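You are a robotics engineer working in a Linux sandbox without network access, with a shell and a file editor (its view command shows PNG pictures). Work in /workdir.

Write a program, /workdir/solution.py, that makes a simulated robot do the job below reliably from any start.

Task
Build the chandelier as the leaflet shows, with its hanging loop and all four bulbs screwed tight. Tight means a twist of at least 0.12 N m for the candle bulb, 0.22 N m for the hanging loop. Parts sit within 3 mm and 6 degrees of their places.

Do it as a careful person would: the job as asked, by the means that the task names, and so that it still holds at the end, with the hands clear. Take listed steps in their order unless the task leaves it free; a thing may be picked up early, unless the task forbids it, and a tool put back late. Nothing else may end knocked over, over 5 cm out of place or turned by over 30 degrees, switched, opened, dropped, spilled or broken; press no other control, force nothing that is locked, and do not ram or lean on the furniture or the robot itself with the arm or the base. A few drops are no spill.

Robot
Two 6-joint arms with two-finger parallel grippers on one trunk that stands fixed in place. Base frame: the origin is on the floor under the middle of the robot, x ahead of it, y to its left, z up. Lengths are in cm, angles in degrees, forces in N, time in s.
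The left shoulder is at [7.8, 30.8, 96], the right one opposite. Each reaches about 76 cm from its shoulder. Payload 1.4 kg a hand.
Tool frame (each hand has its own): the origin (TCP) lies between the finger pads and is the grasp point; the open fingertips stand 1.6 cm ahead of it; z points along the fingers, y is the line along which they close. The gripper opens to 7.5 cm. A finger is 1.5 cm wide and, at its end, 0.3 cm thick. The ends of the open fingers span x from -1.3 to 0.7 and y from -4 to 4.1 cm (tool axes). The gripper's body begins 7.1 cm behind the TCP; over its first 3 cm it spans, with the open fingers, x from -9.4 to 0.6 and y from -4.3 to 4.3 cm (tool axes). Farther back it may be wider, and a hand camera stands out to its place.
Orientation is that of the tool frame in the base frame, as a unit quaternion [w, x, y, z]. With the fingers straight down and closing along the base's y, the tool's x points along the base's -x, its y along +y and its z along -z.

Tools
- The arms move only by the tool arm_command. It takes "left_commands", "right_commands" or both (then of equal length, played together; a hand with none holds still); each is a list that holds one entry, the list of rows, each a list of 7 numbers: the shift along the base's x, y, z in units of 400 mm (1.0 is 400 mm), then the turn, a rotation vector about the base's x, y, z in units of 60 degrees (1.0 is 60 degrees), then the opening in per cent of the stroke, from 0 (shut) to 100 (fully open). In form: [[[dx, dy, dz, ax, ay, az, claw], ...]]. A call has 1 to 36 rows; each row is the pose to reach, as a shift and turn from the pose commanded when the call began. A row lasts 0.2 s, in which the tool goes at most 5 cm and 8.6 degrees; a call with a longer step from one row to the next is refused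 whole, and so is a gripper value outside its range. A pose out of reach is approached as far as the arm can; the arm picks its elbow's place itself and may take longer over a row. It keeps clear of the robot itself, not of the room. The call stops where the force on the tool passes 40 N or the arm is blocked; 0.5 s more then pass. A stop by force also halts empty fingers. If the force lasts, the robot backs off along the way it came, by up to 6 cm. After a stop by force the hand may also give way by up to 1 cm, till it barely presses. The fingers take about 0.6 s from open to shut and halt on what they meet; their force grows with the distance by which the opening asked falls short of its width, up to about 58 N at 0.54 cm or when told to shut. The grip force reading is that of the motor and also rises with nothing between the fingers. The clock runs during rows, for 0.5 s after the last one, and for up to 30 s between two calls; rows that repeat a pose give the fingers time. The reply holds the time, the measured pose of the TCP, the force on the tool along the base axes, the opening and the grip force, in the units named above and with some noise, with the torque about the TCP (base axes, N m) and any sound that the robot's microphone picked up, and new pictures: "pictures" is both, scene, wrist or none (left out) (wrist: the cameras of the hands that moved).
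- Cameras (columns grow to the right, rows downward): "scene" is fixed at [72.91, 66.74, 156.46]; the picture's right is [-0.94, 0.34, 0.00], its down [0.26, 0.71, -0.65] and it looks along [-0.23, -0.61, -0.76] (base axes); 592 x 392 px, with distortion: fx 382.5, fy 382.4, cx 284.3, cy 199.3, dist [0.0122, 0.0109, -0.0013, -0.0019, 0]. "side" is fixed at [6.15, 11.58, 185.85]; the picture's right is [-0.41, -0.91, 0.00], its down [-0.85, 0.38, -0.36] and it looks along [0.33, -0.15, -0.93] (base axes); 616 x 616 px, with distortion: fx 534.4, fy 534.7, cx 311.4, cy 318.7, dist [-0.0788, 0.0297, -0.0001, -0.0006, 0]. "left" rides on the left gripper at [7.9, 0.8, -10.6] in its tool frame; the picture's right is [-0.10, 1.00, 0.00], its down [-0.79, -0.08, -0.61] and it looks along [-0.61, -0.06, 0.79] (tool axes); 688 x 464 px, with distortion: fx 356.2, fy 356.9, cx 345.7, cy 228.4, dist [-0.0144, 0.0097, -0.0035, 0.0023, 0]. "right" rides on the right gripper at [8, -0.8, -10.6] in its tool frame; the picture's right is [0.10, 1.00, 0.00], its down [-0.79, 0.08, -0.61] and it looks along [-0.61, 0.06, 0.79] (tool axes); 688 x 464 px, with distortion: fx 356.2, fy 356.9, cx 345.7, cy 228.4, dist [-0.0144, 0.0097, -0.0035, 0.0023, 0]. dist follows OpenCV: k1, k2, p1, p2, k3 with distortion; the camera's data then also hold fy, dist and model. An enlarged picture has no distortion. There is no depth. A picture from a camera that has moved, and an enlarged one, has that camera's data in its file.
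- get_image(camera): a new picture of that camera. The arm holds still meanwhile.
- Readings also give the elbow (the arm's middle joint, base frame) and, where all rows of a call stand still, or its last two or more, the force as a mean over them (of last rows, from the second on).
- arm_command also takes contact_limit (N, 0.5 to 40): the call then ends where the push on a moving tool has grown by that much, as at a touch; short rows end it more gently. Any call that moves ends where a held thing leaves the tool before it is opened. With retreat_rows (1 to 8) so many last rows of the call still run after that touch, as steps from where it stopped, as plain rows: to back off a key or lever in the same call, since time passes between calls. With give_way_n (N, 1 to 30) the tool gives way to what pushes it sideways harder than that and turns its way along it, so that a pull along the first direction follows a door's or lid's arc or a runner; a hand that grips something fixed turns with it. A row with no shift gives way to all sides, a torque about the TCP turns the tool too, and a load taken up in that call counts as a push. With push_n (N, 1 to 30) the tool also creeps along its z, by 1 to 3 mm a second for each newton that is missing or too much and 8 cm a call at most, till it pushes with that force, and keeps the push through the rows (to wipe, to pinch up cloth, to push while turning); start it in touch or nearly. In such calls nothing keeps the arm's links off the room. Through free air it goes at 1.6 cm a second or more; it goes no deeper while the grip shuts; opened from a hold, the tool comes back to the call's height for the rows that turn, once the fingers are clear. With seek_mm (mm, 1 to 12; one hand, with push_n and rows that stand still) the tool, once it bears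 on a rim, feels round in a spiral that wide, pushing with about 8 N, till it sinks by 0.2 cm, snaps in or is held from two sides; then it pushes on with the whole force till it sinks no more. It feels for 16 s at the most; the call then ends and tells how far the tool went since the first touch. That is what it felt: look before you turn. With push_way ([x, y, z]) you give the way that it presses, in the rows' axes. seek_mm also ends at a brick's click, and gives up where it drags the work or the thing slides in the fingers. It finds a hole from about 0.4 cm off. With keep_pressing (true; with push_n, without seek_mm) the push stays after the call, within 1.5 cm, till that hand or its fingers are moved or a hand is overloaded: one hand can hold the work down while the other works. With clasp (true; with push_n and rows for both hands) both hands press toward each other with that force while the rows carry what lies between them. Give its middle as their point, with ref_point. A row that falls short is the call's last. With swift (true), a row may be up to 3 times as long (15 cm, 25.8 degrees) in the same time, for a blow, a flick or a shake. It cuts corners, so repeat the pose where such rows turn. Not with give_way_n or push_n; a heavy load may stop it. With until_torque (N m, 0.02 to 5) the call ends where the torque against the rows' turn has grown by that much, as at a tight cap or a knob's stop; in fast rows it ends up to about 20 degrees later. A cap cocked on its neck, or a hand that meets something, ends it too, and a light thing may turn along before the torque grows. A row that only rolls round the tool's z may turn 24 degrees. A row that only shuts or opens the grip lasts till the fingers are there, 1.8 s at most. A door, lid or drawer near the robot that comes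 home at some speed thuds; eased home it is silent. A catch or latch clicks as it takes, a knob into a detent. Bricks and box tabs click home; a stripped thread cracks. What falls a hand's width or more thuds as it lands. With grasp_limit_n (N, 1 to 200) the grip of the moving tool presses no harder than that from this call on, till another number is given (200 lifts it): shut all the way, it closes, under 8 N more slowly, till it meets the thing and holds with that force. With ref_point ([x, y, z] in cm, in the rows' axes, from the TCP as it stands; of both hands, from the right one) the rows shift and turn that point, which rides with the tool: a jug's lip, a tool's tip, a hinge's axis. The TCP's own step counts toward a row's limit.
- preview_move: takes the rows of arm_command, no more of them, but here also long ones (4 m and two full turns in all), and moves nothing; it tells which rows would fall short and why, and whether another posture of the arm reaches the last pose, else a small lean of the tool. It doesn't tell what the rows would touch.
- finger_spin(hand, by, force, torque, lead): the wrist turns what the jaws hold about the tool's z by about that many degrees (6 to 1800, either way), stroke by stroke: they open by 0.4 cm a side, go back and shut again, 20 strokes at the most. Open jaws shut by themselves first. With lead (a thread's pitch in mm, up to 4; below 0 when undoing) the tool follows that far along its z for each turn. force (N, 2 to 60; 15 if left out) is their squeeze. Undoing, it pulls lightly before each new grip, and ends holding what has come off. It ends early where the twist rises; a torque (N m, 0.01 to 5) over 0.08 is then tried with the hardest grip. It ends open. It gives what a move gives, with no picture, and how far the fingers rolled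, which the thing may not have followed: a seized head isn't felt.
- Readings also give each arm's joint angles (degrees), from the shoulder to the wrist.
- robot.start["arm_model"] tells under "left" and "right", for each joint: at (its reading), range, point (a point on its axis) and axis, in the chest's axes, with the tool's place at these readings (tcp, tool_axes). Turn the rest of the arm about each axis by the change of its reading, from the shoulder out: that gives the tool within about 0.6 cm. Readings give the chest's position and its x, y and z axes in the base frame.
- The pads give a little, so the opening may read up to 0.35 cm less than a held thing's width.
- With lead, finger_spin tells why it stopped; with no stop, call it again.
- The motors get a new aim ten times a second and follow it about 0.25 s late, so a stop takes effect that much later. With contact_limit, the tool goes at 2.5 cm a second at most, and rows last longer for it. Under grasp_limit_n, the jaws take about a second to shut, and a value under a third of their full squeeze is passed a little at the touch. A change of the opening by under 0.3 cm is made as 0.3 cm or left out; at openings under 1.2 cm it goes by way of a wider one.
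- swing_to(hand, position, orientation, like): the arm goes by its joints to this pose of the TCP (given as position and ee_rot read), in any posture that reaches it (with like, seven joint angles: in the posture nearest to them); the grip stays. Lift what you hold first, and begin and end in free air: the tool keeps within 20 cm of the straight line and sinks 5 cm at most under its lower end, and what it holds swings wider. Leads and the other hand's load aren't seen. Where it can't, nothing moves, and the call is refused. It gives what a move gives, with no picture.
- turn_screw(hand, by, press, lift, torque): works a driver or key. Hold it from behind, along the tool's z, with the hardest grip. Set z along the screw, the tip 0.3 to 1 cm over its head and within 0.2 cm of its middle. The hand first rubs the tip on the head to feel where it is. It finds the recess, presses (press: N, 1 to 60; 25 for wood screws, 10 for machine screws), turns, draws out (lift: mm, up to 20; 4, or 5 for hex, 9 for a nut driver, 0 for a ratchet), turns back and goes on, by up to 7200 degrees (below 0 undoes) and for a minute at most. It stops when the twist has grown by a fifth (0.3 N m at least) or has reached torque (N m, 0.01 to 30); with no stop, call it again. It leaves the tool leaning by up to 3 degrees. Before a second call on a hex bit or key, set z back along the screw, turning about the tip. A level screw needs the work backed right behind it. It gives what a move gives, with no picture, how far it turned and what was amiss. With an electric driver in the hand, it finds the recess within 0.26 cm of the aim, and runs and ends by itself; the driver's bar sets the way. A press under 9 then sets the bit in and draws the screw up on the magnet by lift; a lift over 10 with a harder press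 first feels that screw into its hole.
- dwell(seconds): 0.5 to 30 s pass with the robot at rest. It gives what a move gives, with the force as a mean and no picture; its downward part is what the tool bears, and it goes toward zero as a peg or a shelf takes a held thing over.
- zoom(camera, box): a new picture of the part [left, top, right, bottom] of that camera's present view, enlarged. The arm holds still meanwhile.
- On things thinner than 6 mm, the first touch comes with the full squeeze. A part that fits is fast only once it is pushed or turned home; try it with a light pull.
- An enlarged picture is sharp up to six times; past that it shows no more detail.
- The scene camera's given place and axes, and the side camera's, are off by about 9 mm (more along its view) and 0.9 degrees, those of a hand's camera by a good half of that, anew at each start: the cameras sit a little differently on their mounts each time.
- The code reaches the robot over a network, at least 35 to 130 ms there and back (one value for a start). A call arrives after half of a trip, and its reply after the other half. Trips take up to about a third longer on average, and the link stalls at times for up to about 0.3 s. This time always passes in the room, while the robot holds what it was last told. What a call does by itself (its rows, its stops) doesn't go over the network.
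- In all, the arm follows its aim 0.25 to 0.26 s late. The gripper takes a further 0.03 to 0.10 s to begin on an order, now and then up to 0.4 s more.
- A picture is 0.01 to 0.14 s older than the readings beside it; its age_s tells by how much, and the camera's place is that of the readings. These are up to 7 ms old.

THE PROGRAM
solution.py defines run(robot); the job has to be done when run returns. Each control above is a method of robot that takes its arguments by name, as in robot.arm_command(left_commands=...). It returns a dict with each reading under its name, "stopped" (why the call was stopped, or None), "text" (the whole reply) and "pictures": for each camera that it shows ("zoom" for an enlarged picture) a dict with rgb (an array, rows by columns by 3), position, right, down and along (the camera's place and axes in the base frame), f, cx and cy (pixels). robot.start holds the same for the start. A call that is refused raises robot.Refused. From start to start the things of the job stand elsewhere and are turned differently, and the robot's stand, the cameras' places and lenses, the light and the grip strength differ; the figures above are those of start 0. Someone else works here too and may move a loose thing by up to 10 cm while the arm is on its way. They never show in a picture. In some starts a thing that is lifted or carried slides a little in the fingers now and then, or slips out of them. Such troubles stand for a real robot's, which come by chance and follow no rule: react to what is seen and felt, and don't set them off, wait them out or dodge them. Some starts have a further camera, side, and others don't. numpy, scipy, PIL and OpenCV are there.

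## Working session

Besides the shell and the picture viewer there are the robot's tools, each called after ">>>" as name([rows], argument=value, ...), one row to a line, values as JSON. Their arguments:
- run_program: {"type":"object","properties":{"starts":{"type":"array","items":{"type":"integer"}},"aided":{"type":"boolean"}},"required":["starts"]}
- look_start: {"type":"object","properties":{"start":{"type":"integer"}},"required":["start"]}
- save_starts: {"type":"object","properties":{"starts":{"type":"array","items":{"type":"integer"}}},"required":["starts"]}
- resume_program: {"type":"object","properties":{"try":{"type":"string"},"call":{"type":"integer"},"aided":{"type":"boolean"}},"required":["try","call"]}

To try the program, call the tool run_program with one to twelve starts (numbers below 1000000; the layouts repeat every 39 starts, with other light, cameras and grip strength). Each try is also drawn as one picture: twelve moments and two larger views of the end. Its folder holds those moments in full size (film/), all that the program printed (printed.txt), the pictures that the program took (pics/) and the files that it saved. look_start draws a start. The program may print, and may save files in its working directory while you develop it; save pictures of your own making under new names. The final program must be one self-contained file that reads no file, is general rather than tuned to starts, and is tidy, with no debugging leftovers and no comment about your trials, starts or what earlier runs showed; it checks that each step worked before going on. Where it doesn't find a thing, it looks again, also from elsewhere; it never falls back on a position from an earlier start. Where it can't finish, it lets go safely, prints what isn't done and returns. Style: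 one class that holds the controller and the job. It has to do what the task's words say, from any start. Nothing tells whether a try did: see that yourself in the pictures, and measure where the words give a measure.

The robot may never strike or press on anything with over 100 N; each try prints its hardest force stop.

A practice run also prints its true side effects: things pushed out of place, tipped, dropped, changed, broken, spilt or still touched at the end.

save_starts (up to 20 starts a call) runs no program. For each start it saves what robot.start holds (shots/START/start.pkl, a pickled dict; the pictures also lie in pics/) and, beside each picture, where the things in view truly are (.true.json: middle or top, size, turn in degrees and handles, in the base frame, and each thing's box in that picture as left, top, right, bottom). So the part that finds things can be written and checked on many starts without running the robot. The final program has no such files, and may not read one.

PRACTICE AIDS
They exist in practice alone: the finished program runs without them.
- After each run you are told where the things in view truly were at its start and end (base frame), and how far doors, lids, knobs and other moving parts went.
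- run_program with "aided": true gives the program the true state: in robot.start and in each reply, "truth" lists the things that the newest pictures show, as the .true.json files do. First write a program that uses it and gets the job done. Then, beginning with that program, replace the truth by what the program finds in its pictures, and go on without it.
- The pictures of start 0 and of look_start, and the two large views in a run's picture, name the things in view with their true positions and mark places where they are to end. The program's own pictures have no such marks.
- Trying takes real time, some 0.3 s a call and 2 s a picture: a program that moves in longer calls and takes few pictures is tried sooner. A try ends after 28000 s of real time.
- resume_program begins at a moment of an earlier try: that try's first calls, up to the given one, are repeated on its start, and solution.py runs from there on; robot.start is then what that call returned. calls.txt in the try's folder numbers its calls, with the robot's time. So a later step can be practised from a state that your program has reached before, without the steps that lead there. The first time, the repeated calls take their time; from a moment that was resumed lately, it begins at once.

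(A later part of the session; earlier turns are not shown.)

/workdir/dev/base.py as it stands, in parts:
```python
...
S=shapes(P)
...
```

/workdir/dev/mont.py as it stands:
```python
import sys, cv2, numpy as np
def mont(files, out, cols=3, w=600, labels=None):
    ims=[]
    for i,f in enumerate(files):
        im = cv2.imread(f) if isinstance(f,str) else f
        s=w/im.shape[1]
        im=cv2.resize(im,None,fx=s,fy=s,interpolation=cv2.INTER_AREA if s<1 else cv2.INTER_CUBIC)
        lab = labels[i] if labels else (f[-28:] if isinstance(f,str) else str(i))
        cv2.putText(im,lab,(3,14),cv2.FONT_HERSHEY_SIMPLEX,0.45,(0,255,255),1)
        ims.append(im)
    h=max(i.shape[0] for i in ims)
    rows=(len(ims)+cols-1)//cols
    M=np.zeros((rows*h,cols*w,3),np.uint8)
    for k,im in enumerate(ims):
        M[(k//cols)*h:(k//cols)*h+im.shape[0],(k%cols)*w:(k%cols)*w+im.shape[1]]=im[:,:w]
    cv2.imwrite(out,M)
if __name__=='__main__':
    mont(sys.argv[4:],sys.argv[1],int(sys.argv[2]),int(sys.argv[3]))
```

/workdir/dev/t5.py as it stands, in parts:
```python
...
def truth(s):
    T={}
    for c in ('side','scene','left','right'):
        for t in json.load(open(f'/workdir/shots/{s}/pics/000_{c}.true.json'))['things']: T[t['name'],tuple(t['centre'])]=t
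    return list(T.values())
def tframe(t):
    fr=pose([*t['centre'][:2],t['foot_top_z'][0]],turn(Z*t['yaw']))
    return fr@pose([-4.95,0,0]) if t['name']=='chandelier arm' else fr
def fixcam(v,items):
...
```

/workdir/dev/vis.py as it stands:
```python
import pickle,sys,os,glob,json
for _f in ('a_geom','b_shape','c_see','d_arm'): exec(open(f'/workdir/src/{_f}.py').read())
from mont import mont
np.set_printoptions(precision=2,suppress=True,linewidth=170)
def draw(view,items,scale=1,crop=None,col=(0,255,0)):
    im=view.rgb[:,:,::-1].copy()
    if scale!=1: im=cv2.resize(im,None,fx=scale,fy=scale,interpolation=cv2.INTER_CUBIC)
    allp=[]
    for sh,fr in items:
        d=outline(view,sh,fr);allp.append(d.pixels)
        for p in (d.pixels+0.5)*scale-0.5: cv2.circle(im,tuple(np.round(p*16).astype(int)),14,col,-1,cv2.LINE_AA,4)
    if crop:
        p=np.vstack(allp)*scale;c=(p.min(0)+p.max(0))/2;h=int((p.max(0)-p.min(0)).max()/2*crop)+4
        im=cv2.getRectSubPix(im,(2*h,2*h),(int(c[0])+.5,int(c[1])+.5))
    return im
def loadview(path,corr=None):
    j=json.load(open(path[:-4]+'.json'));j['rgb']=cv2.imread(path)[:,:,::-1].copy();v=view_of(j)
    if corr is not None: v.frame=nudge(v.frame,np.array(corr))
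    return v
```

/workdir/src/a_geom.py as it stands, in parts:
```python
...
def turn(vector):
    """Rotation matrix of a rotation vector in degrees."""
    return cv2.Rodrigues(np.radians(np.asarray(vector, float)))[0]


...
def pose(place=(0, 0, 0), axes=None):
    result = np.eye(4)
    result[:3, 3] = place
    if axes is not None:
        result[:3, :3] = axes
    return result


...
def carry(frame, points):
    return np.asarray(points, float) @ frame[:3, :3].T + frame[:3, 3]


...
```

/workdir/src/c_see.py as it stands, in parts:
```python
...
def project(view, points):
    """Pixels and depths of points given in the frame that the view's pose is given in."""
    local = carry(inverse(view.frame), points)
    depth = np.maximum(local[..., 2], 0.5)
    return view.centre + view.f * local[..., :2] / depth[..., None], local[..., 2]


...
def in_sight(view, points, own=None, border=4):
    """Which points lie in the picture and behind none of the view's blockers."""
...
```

>>> run_program(starts=[0])

```text
start 0: the program ran to its end; ended at 110 s after 142 calls; force stops 0; side effects: none; picture: runs/021_start0/film.png
truly, at the start (base frame, cm): chandelier hub middle [36.3, -8.4, 83.2], turned 24.0 degrees; chandelier arm middle [33.5, 20.9, 80.7], turned 90.0 degrees; candle cup middle [61.3, 13.6, 74.8], turned -15.0 degrees; candle sleeve middle [68.5, -33.2, 76.6], turned -89.0 degrees; chandelier arm middle [38.7, 20.9, 80.7], turned 90.0 degrees; candle cup middle [48.0, 45.9, 74.8], turned 95.0 degrees; candle sleeve middle [51.6, -29.0, 76.6], turned -50.0 degrees; chandelier arm middle [43.9, 20.9, 80.7], turned 90.0 degrees; candle cup middle [66.3, -0.5, 74.8], turned 49.0 degrees; candle sleeve middle [36.9, -58.6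, 76.6], turned -65.0 degrees; chandelier arm middle [49.1, 20.9, 80.7], turned 90.0 degrees; candle cup middle [43.8, 4.5, 74.8], turned -42.0 degrees; candle sleeve middle [58.5, -37.4, 76.6], turned 82.0 degrees; hub cover middle [36.7, -43.9, 75.5], turned -35.0 degrees; oak column middle [36.8, -19.1, 77.9], turned 99.0 degrees; brass collar middle [60.1, -22.1, 74.8], turned 79.0 degrees
truly, at the end (base frame, cm): chandelier hub middle [36.3, -8.4, 83.2], turned 24.0 degrees; chandelier arm middle [33.5, 20.9, 80.7], turned 90.0 degrees; candle cup middle [61.3, 13.6, 74.8], turned -15.0 degrees; candle sleeve middle [68.5, -33.2, 76.6], turned -89.0 degrees; chandelier arm middle [38.7, 20.9, 80.7], turned 90.0 degrees; candle cup middle [48.0, 45.9, 74.8], turned 95.0 degrees; candle sleeve middle [51.6, -29.0, 76.6], turned -50.0 degrees; chandelier arm middle [43.9, 20.9, 80.7], turned 90.0 degrees; candle cup middle [66.3, -0.5, 74.8], turned 49.0 degrees; candle sleeve middle [36.9, -58.6, 76.6], turned -65.0 degrees; chandelier arm middle [49.1, 20.9, 80.7], turned 90.0 degrees; candle cup middle [43.8, 4.5, 74.8], turned -42.0 degrees; candle sleeve middle [58.5, -37.4, 76.6], turned 82.0 degrees; hub cover middle [36.7, -43.9, 75.5], turned -35.0 degrees; oak column middle [36.8, -19.1, 77.9], turned 99.0 degrees; brass collar middle [60.1, -22.1, 74.8], turned 79.0 degrees
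```

View /workdir/dev/m1.png

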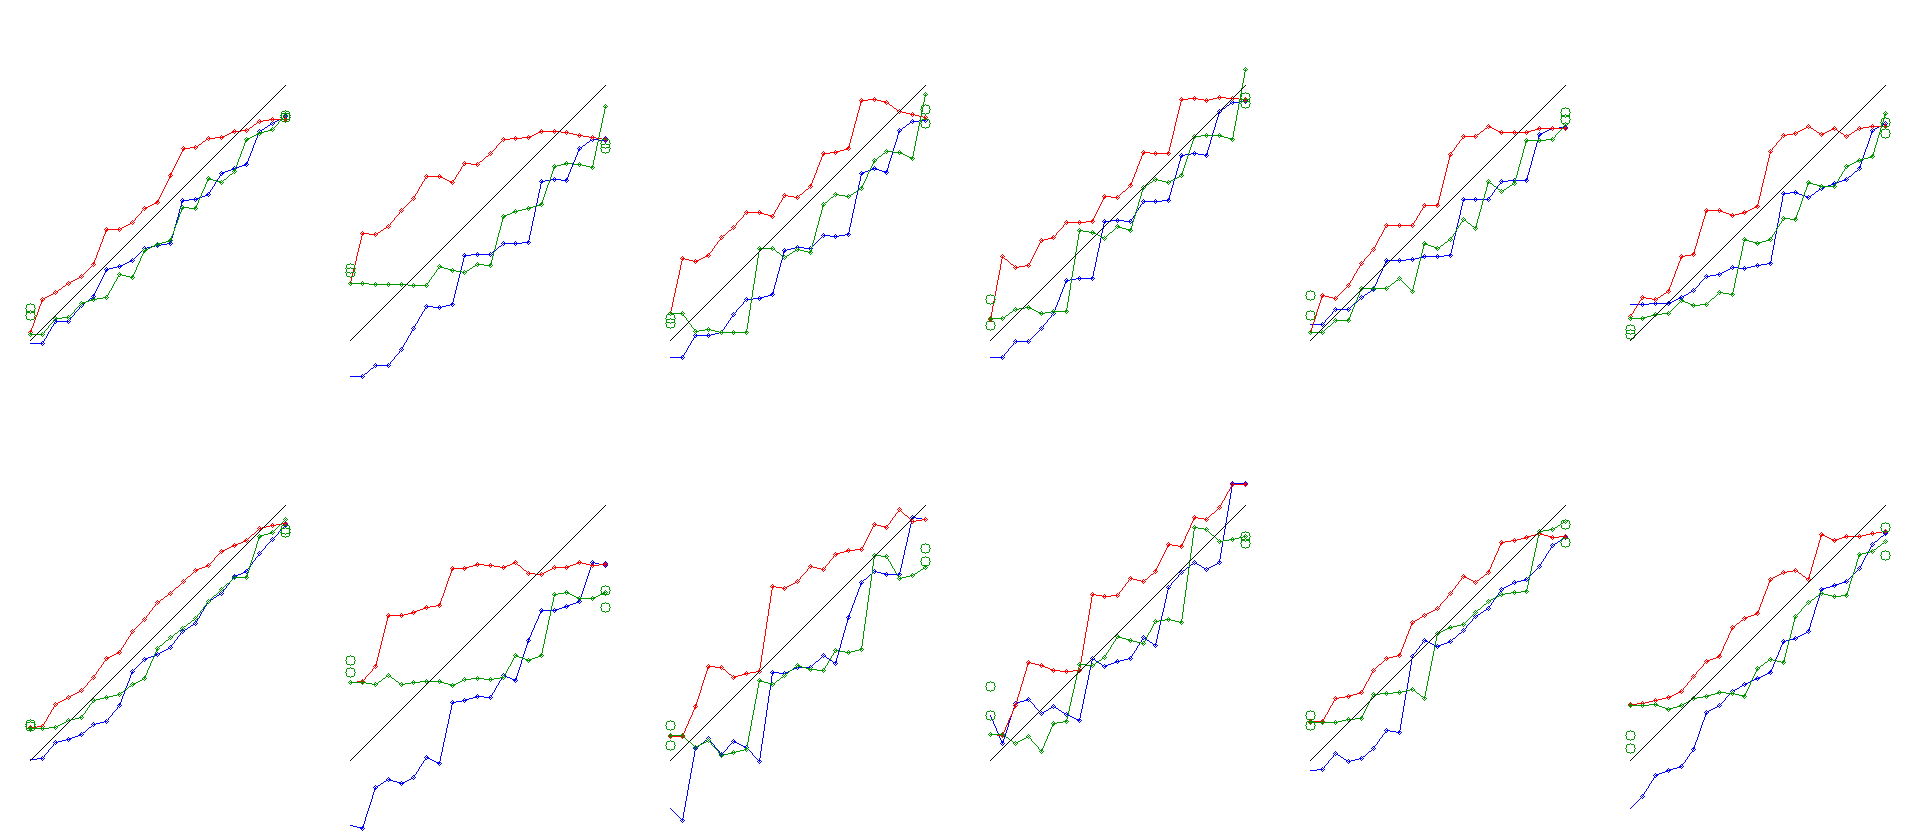

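```bash
cd /workdir/dev; python - <<'E'
from base import *
from mont import mont
out,lag=pickle.load(open('../runs/020_start9/survey.pkl','rb'))
mont([o['pic']['rgb'][:,:,::-1].copy() for o in out],'m1.png',5,390)
E
```

```text
(no output)
```

View /workdir/dev/m1.png

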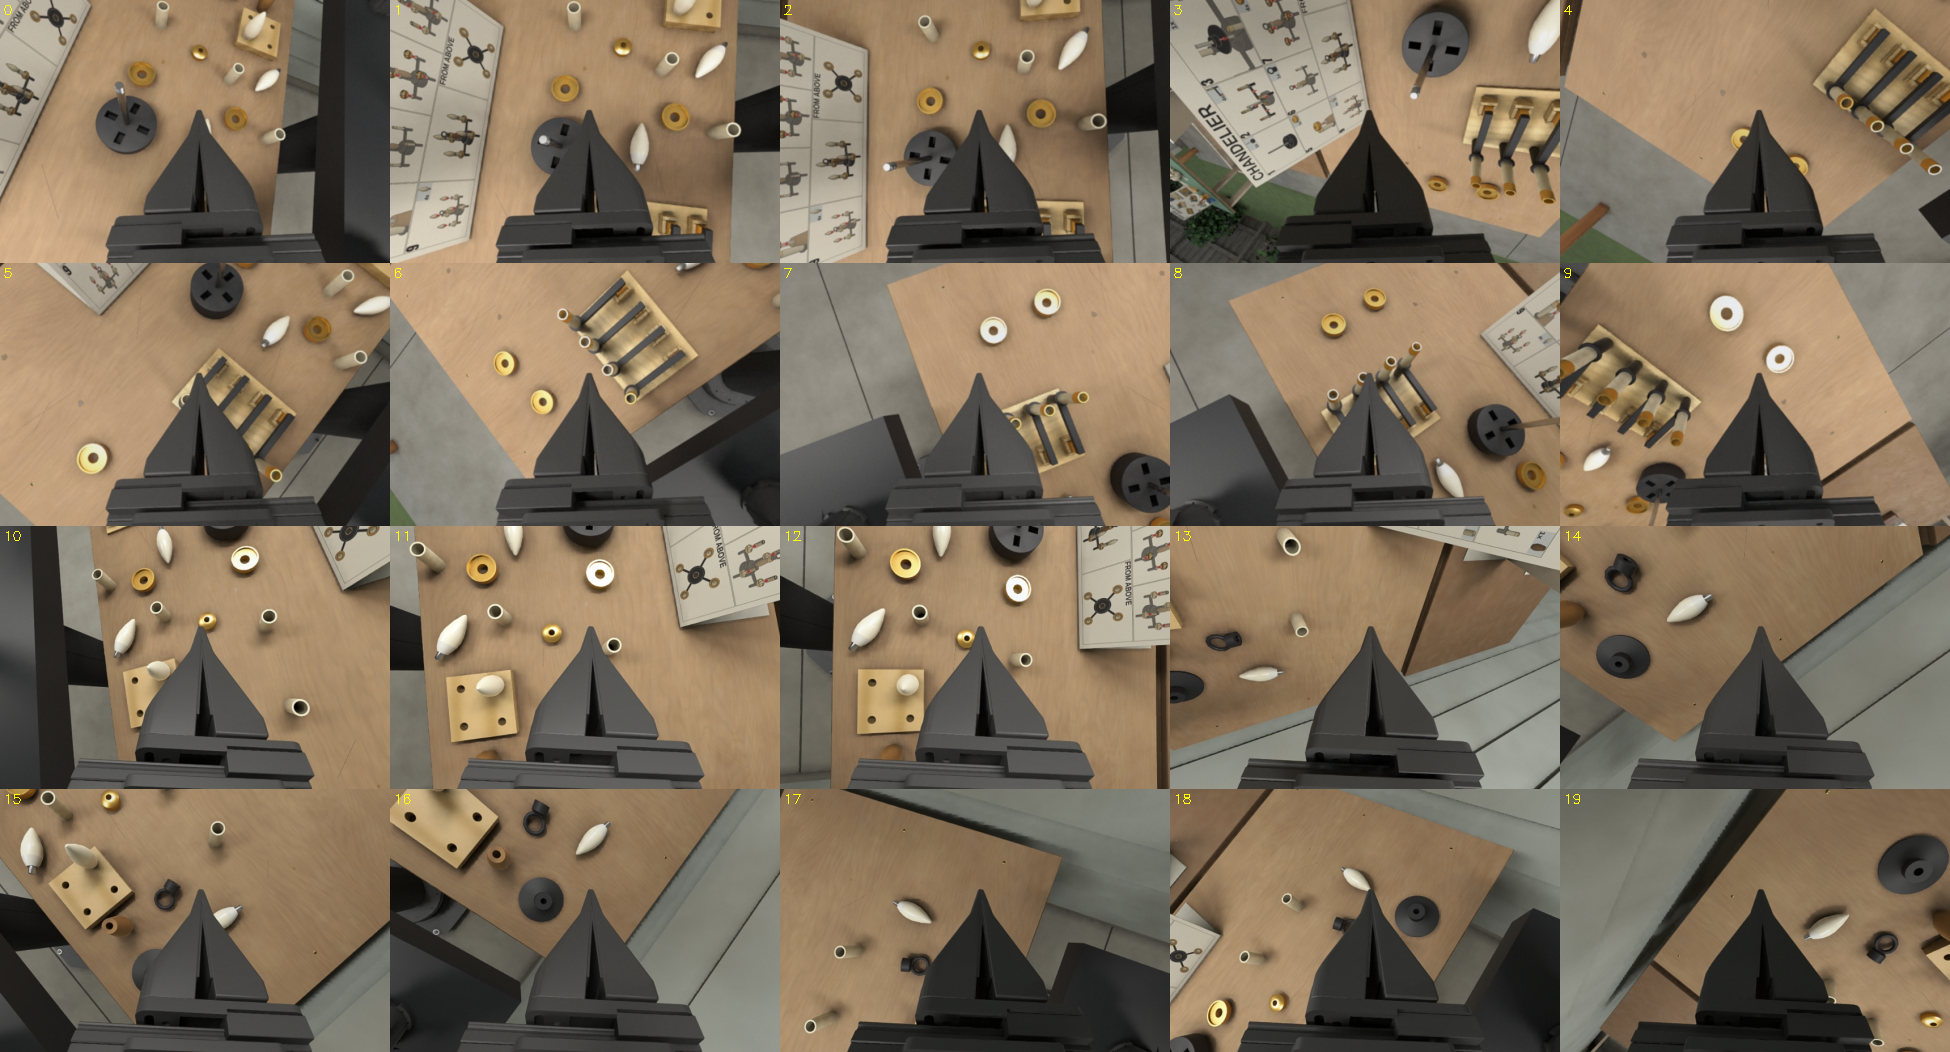

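```bash
cd /workdir/dev; cat > t7.py <<'E'
from t5 import *
rows=[]
ims=[]
for s in list(range(20))+list(range(39,59)):
    T=truth(s);arms=np.array([t['centre'] for t in T if t['name']=='chandelier arm'])
    if len(arms)<4: continue
    x0,y0=arms[:,0].min(),arms[0,1]
    for c in('left','right','scene','side'):
        v=loadview(f'../shots/{s}/pics/000_{c}.png');r=[]
        for (xa,xb,ya,yb) in((x0-4,x0+30,y0-85,y0+35),(x0+42,x0+55,y0-38,y0-16),(x0-13,x0-10,y0-85,y0+35)):
            G=np.array([(x,y,74) for x in np.linspace(xa,xb,20) for y in np.linspace(ya,yb,60)]);ok=in_sight(v,G);px=project(v,G[ok])[0].astype(int);p=v.rgb[px[:,1],px[:,0]].astype(float);p=p[p.max(1)>80]
            r.append(np.median((p[:,0]-p[:,2])/p[:,0]) if len(p)>100 else np.nan)
        rows.append(r)
print(np.nanpercentile(rows,[0,2,10,50,90,98,100],axis=0).T)
for s,c in((0,'side'),(4,'scene'),(13,'side'),(10,'scene')):
    T=truth(s);v=fixcam(loadview(f'../shots/{s}/pics/000_{c}.png'),[(S[t['name']],tframe(t)) for t in T]);ims.append(v.rgb[:,:,::-1].copy())
mont(ims,'m1.png',4,480)
E
python t7.py
```

```text
[[ 0.24  0.31  0.33  0.38  0.42  0.45  0.48]
 [-0.06  0.01  0.07  0.14  0.2   0.24  0.28]
 [-0.08 -0.07  0.02  0.11  0.18  0.2   0.23]]
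```

View /workdir/dev/m1.png

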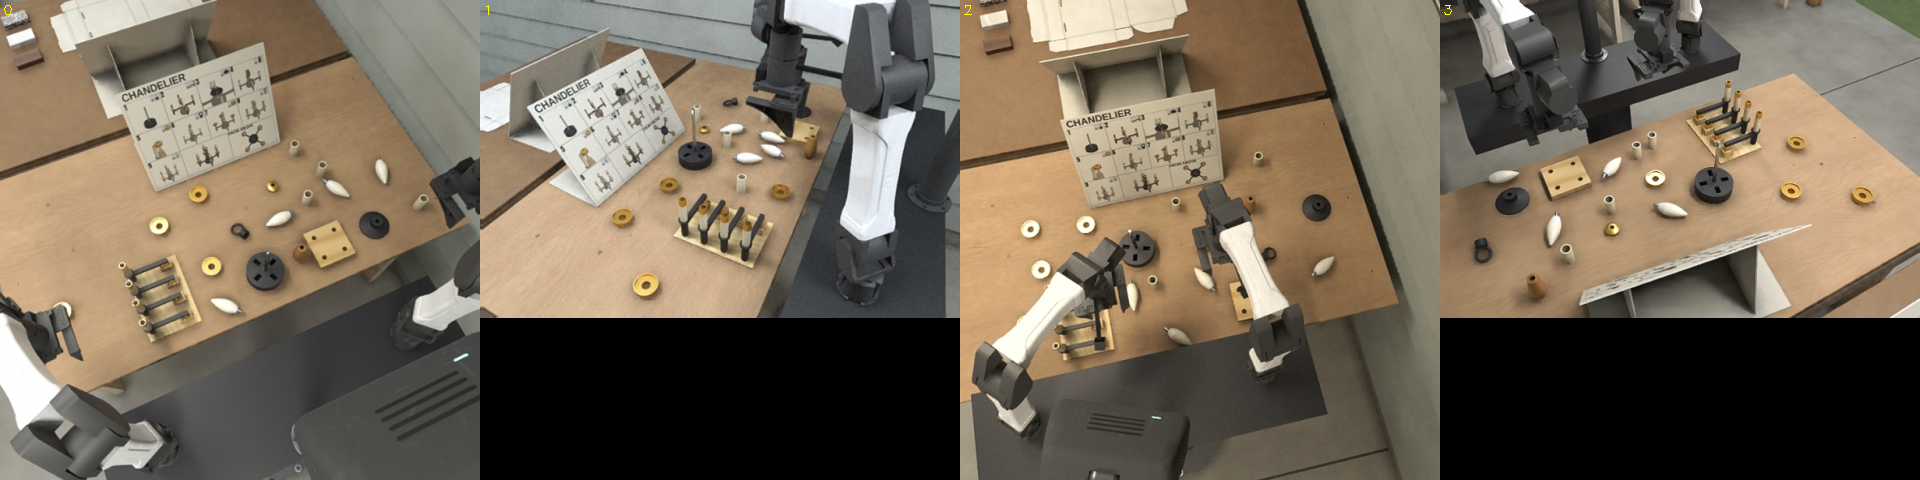

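```bash
cd /workdir/dev; cat > t8.py <<'E'
from t5 import *
from scipy.optimize import least_squares
for s,c,sc,px in((0,'side',616/480,[(157,191),(280,152),(264,42),(112,91)]),(4,'scene',592/480,[(112,207),(205,133),(161,48),(43,127)]),(13,'side',616/480,[(127,207),(263,184),(254,89),(97,114)])):
    T=truth(s);v=fixcam(loadview(f'../shots/{s}/pics/000_{c}.png'),[(S[t['name']],tframe(t)) for t in T])
    def C(x): return carry(pose([x[0],x[1],74.2],turn(Z*x[2])@turn(Y*x[3])),[(0,x[4]/2,0),(0,-x[4]/2,0),(0,-x[4]/2,x[5]),(0,x[4]/2,x[5])])
    r=least_squares(lambda x:(project(v,C(x))[0]-np.array(px)*sc).ravel(),[70,0,0,30,43,30]);print(r.x,r.cost)
E
python t8.py; grep -n "loop" ../runs/005_start0/calls.txt | head -3; ls ../runs/00[2-7]*/pics | grep -c zoom; python - <<'E'
import pickle
for r in ('004_start0','007_start0'):
    try:
        L=pickle.load(open(f'/workdir/runs/{r}/log.pkl','rb'));print(r,[(e['n'] if 'n' in e else i,e['tag']) for i,e in enumerate(L) if e['name']=='zoom'])
    except Exception as e: print(e)
E
```

```text
[71.67 -9.28 -1.57 28.36 40.95 32.08] 18.712977879820173
[69.1   7.15 -1.74 31.63 45.27 27.75] 98.37300728479121
[ 64.23 -12.48  -1.77  30.32  42.25  31.4 ] 1.5825824748022015
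192
004_start0 [(79, ''), (83, ''), (87, '')]
007_start0 [(8, 'hand1100'), (10, 'hand10'), (15, 'hand0100'), (17, 'hand00'), (24, 'hand0100'), (26, 'hand00'), (33, 'fingz100'), (36, 'fingz70'), (39, 'fingz40'), (42, 'fingz15'), (45, 'fingz0'), (48, 'fingz100'), (53, 'bulb'), (59, 'bulb'), (65, 'bulb'), (71, 'loop'), (76, 'loop'), (82, 'loop'), (87, 'block'), (93, 'block'), (100, 'arm'), (106, 'arm'), (112, 'arm'), (118, 'cup'), (123, 'cup')]
```

```bash
cd /workdir; python - <<'E'
import pickle,cv2,sys
sys.path.insert(0,'dev')
from mont import mont
L=pickle.load(open('runs/007_start0/log.pkl','rb'))
ims=[e['reply']['pictures']['zoom']['rgb'][:,:,::-1].copy() for e in L if e['name']=='zoom' and e['tag'] in('loop','bulb','block','hand1100','hand0100')]
mont(ims,'dev/m1.png',4,480)
E
```

```text
(no output)
```

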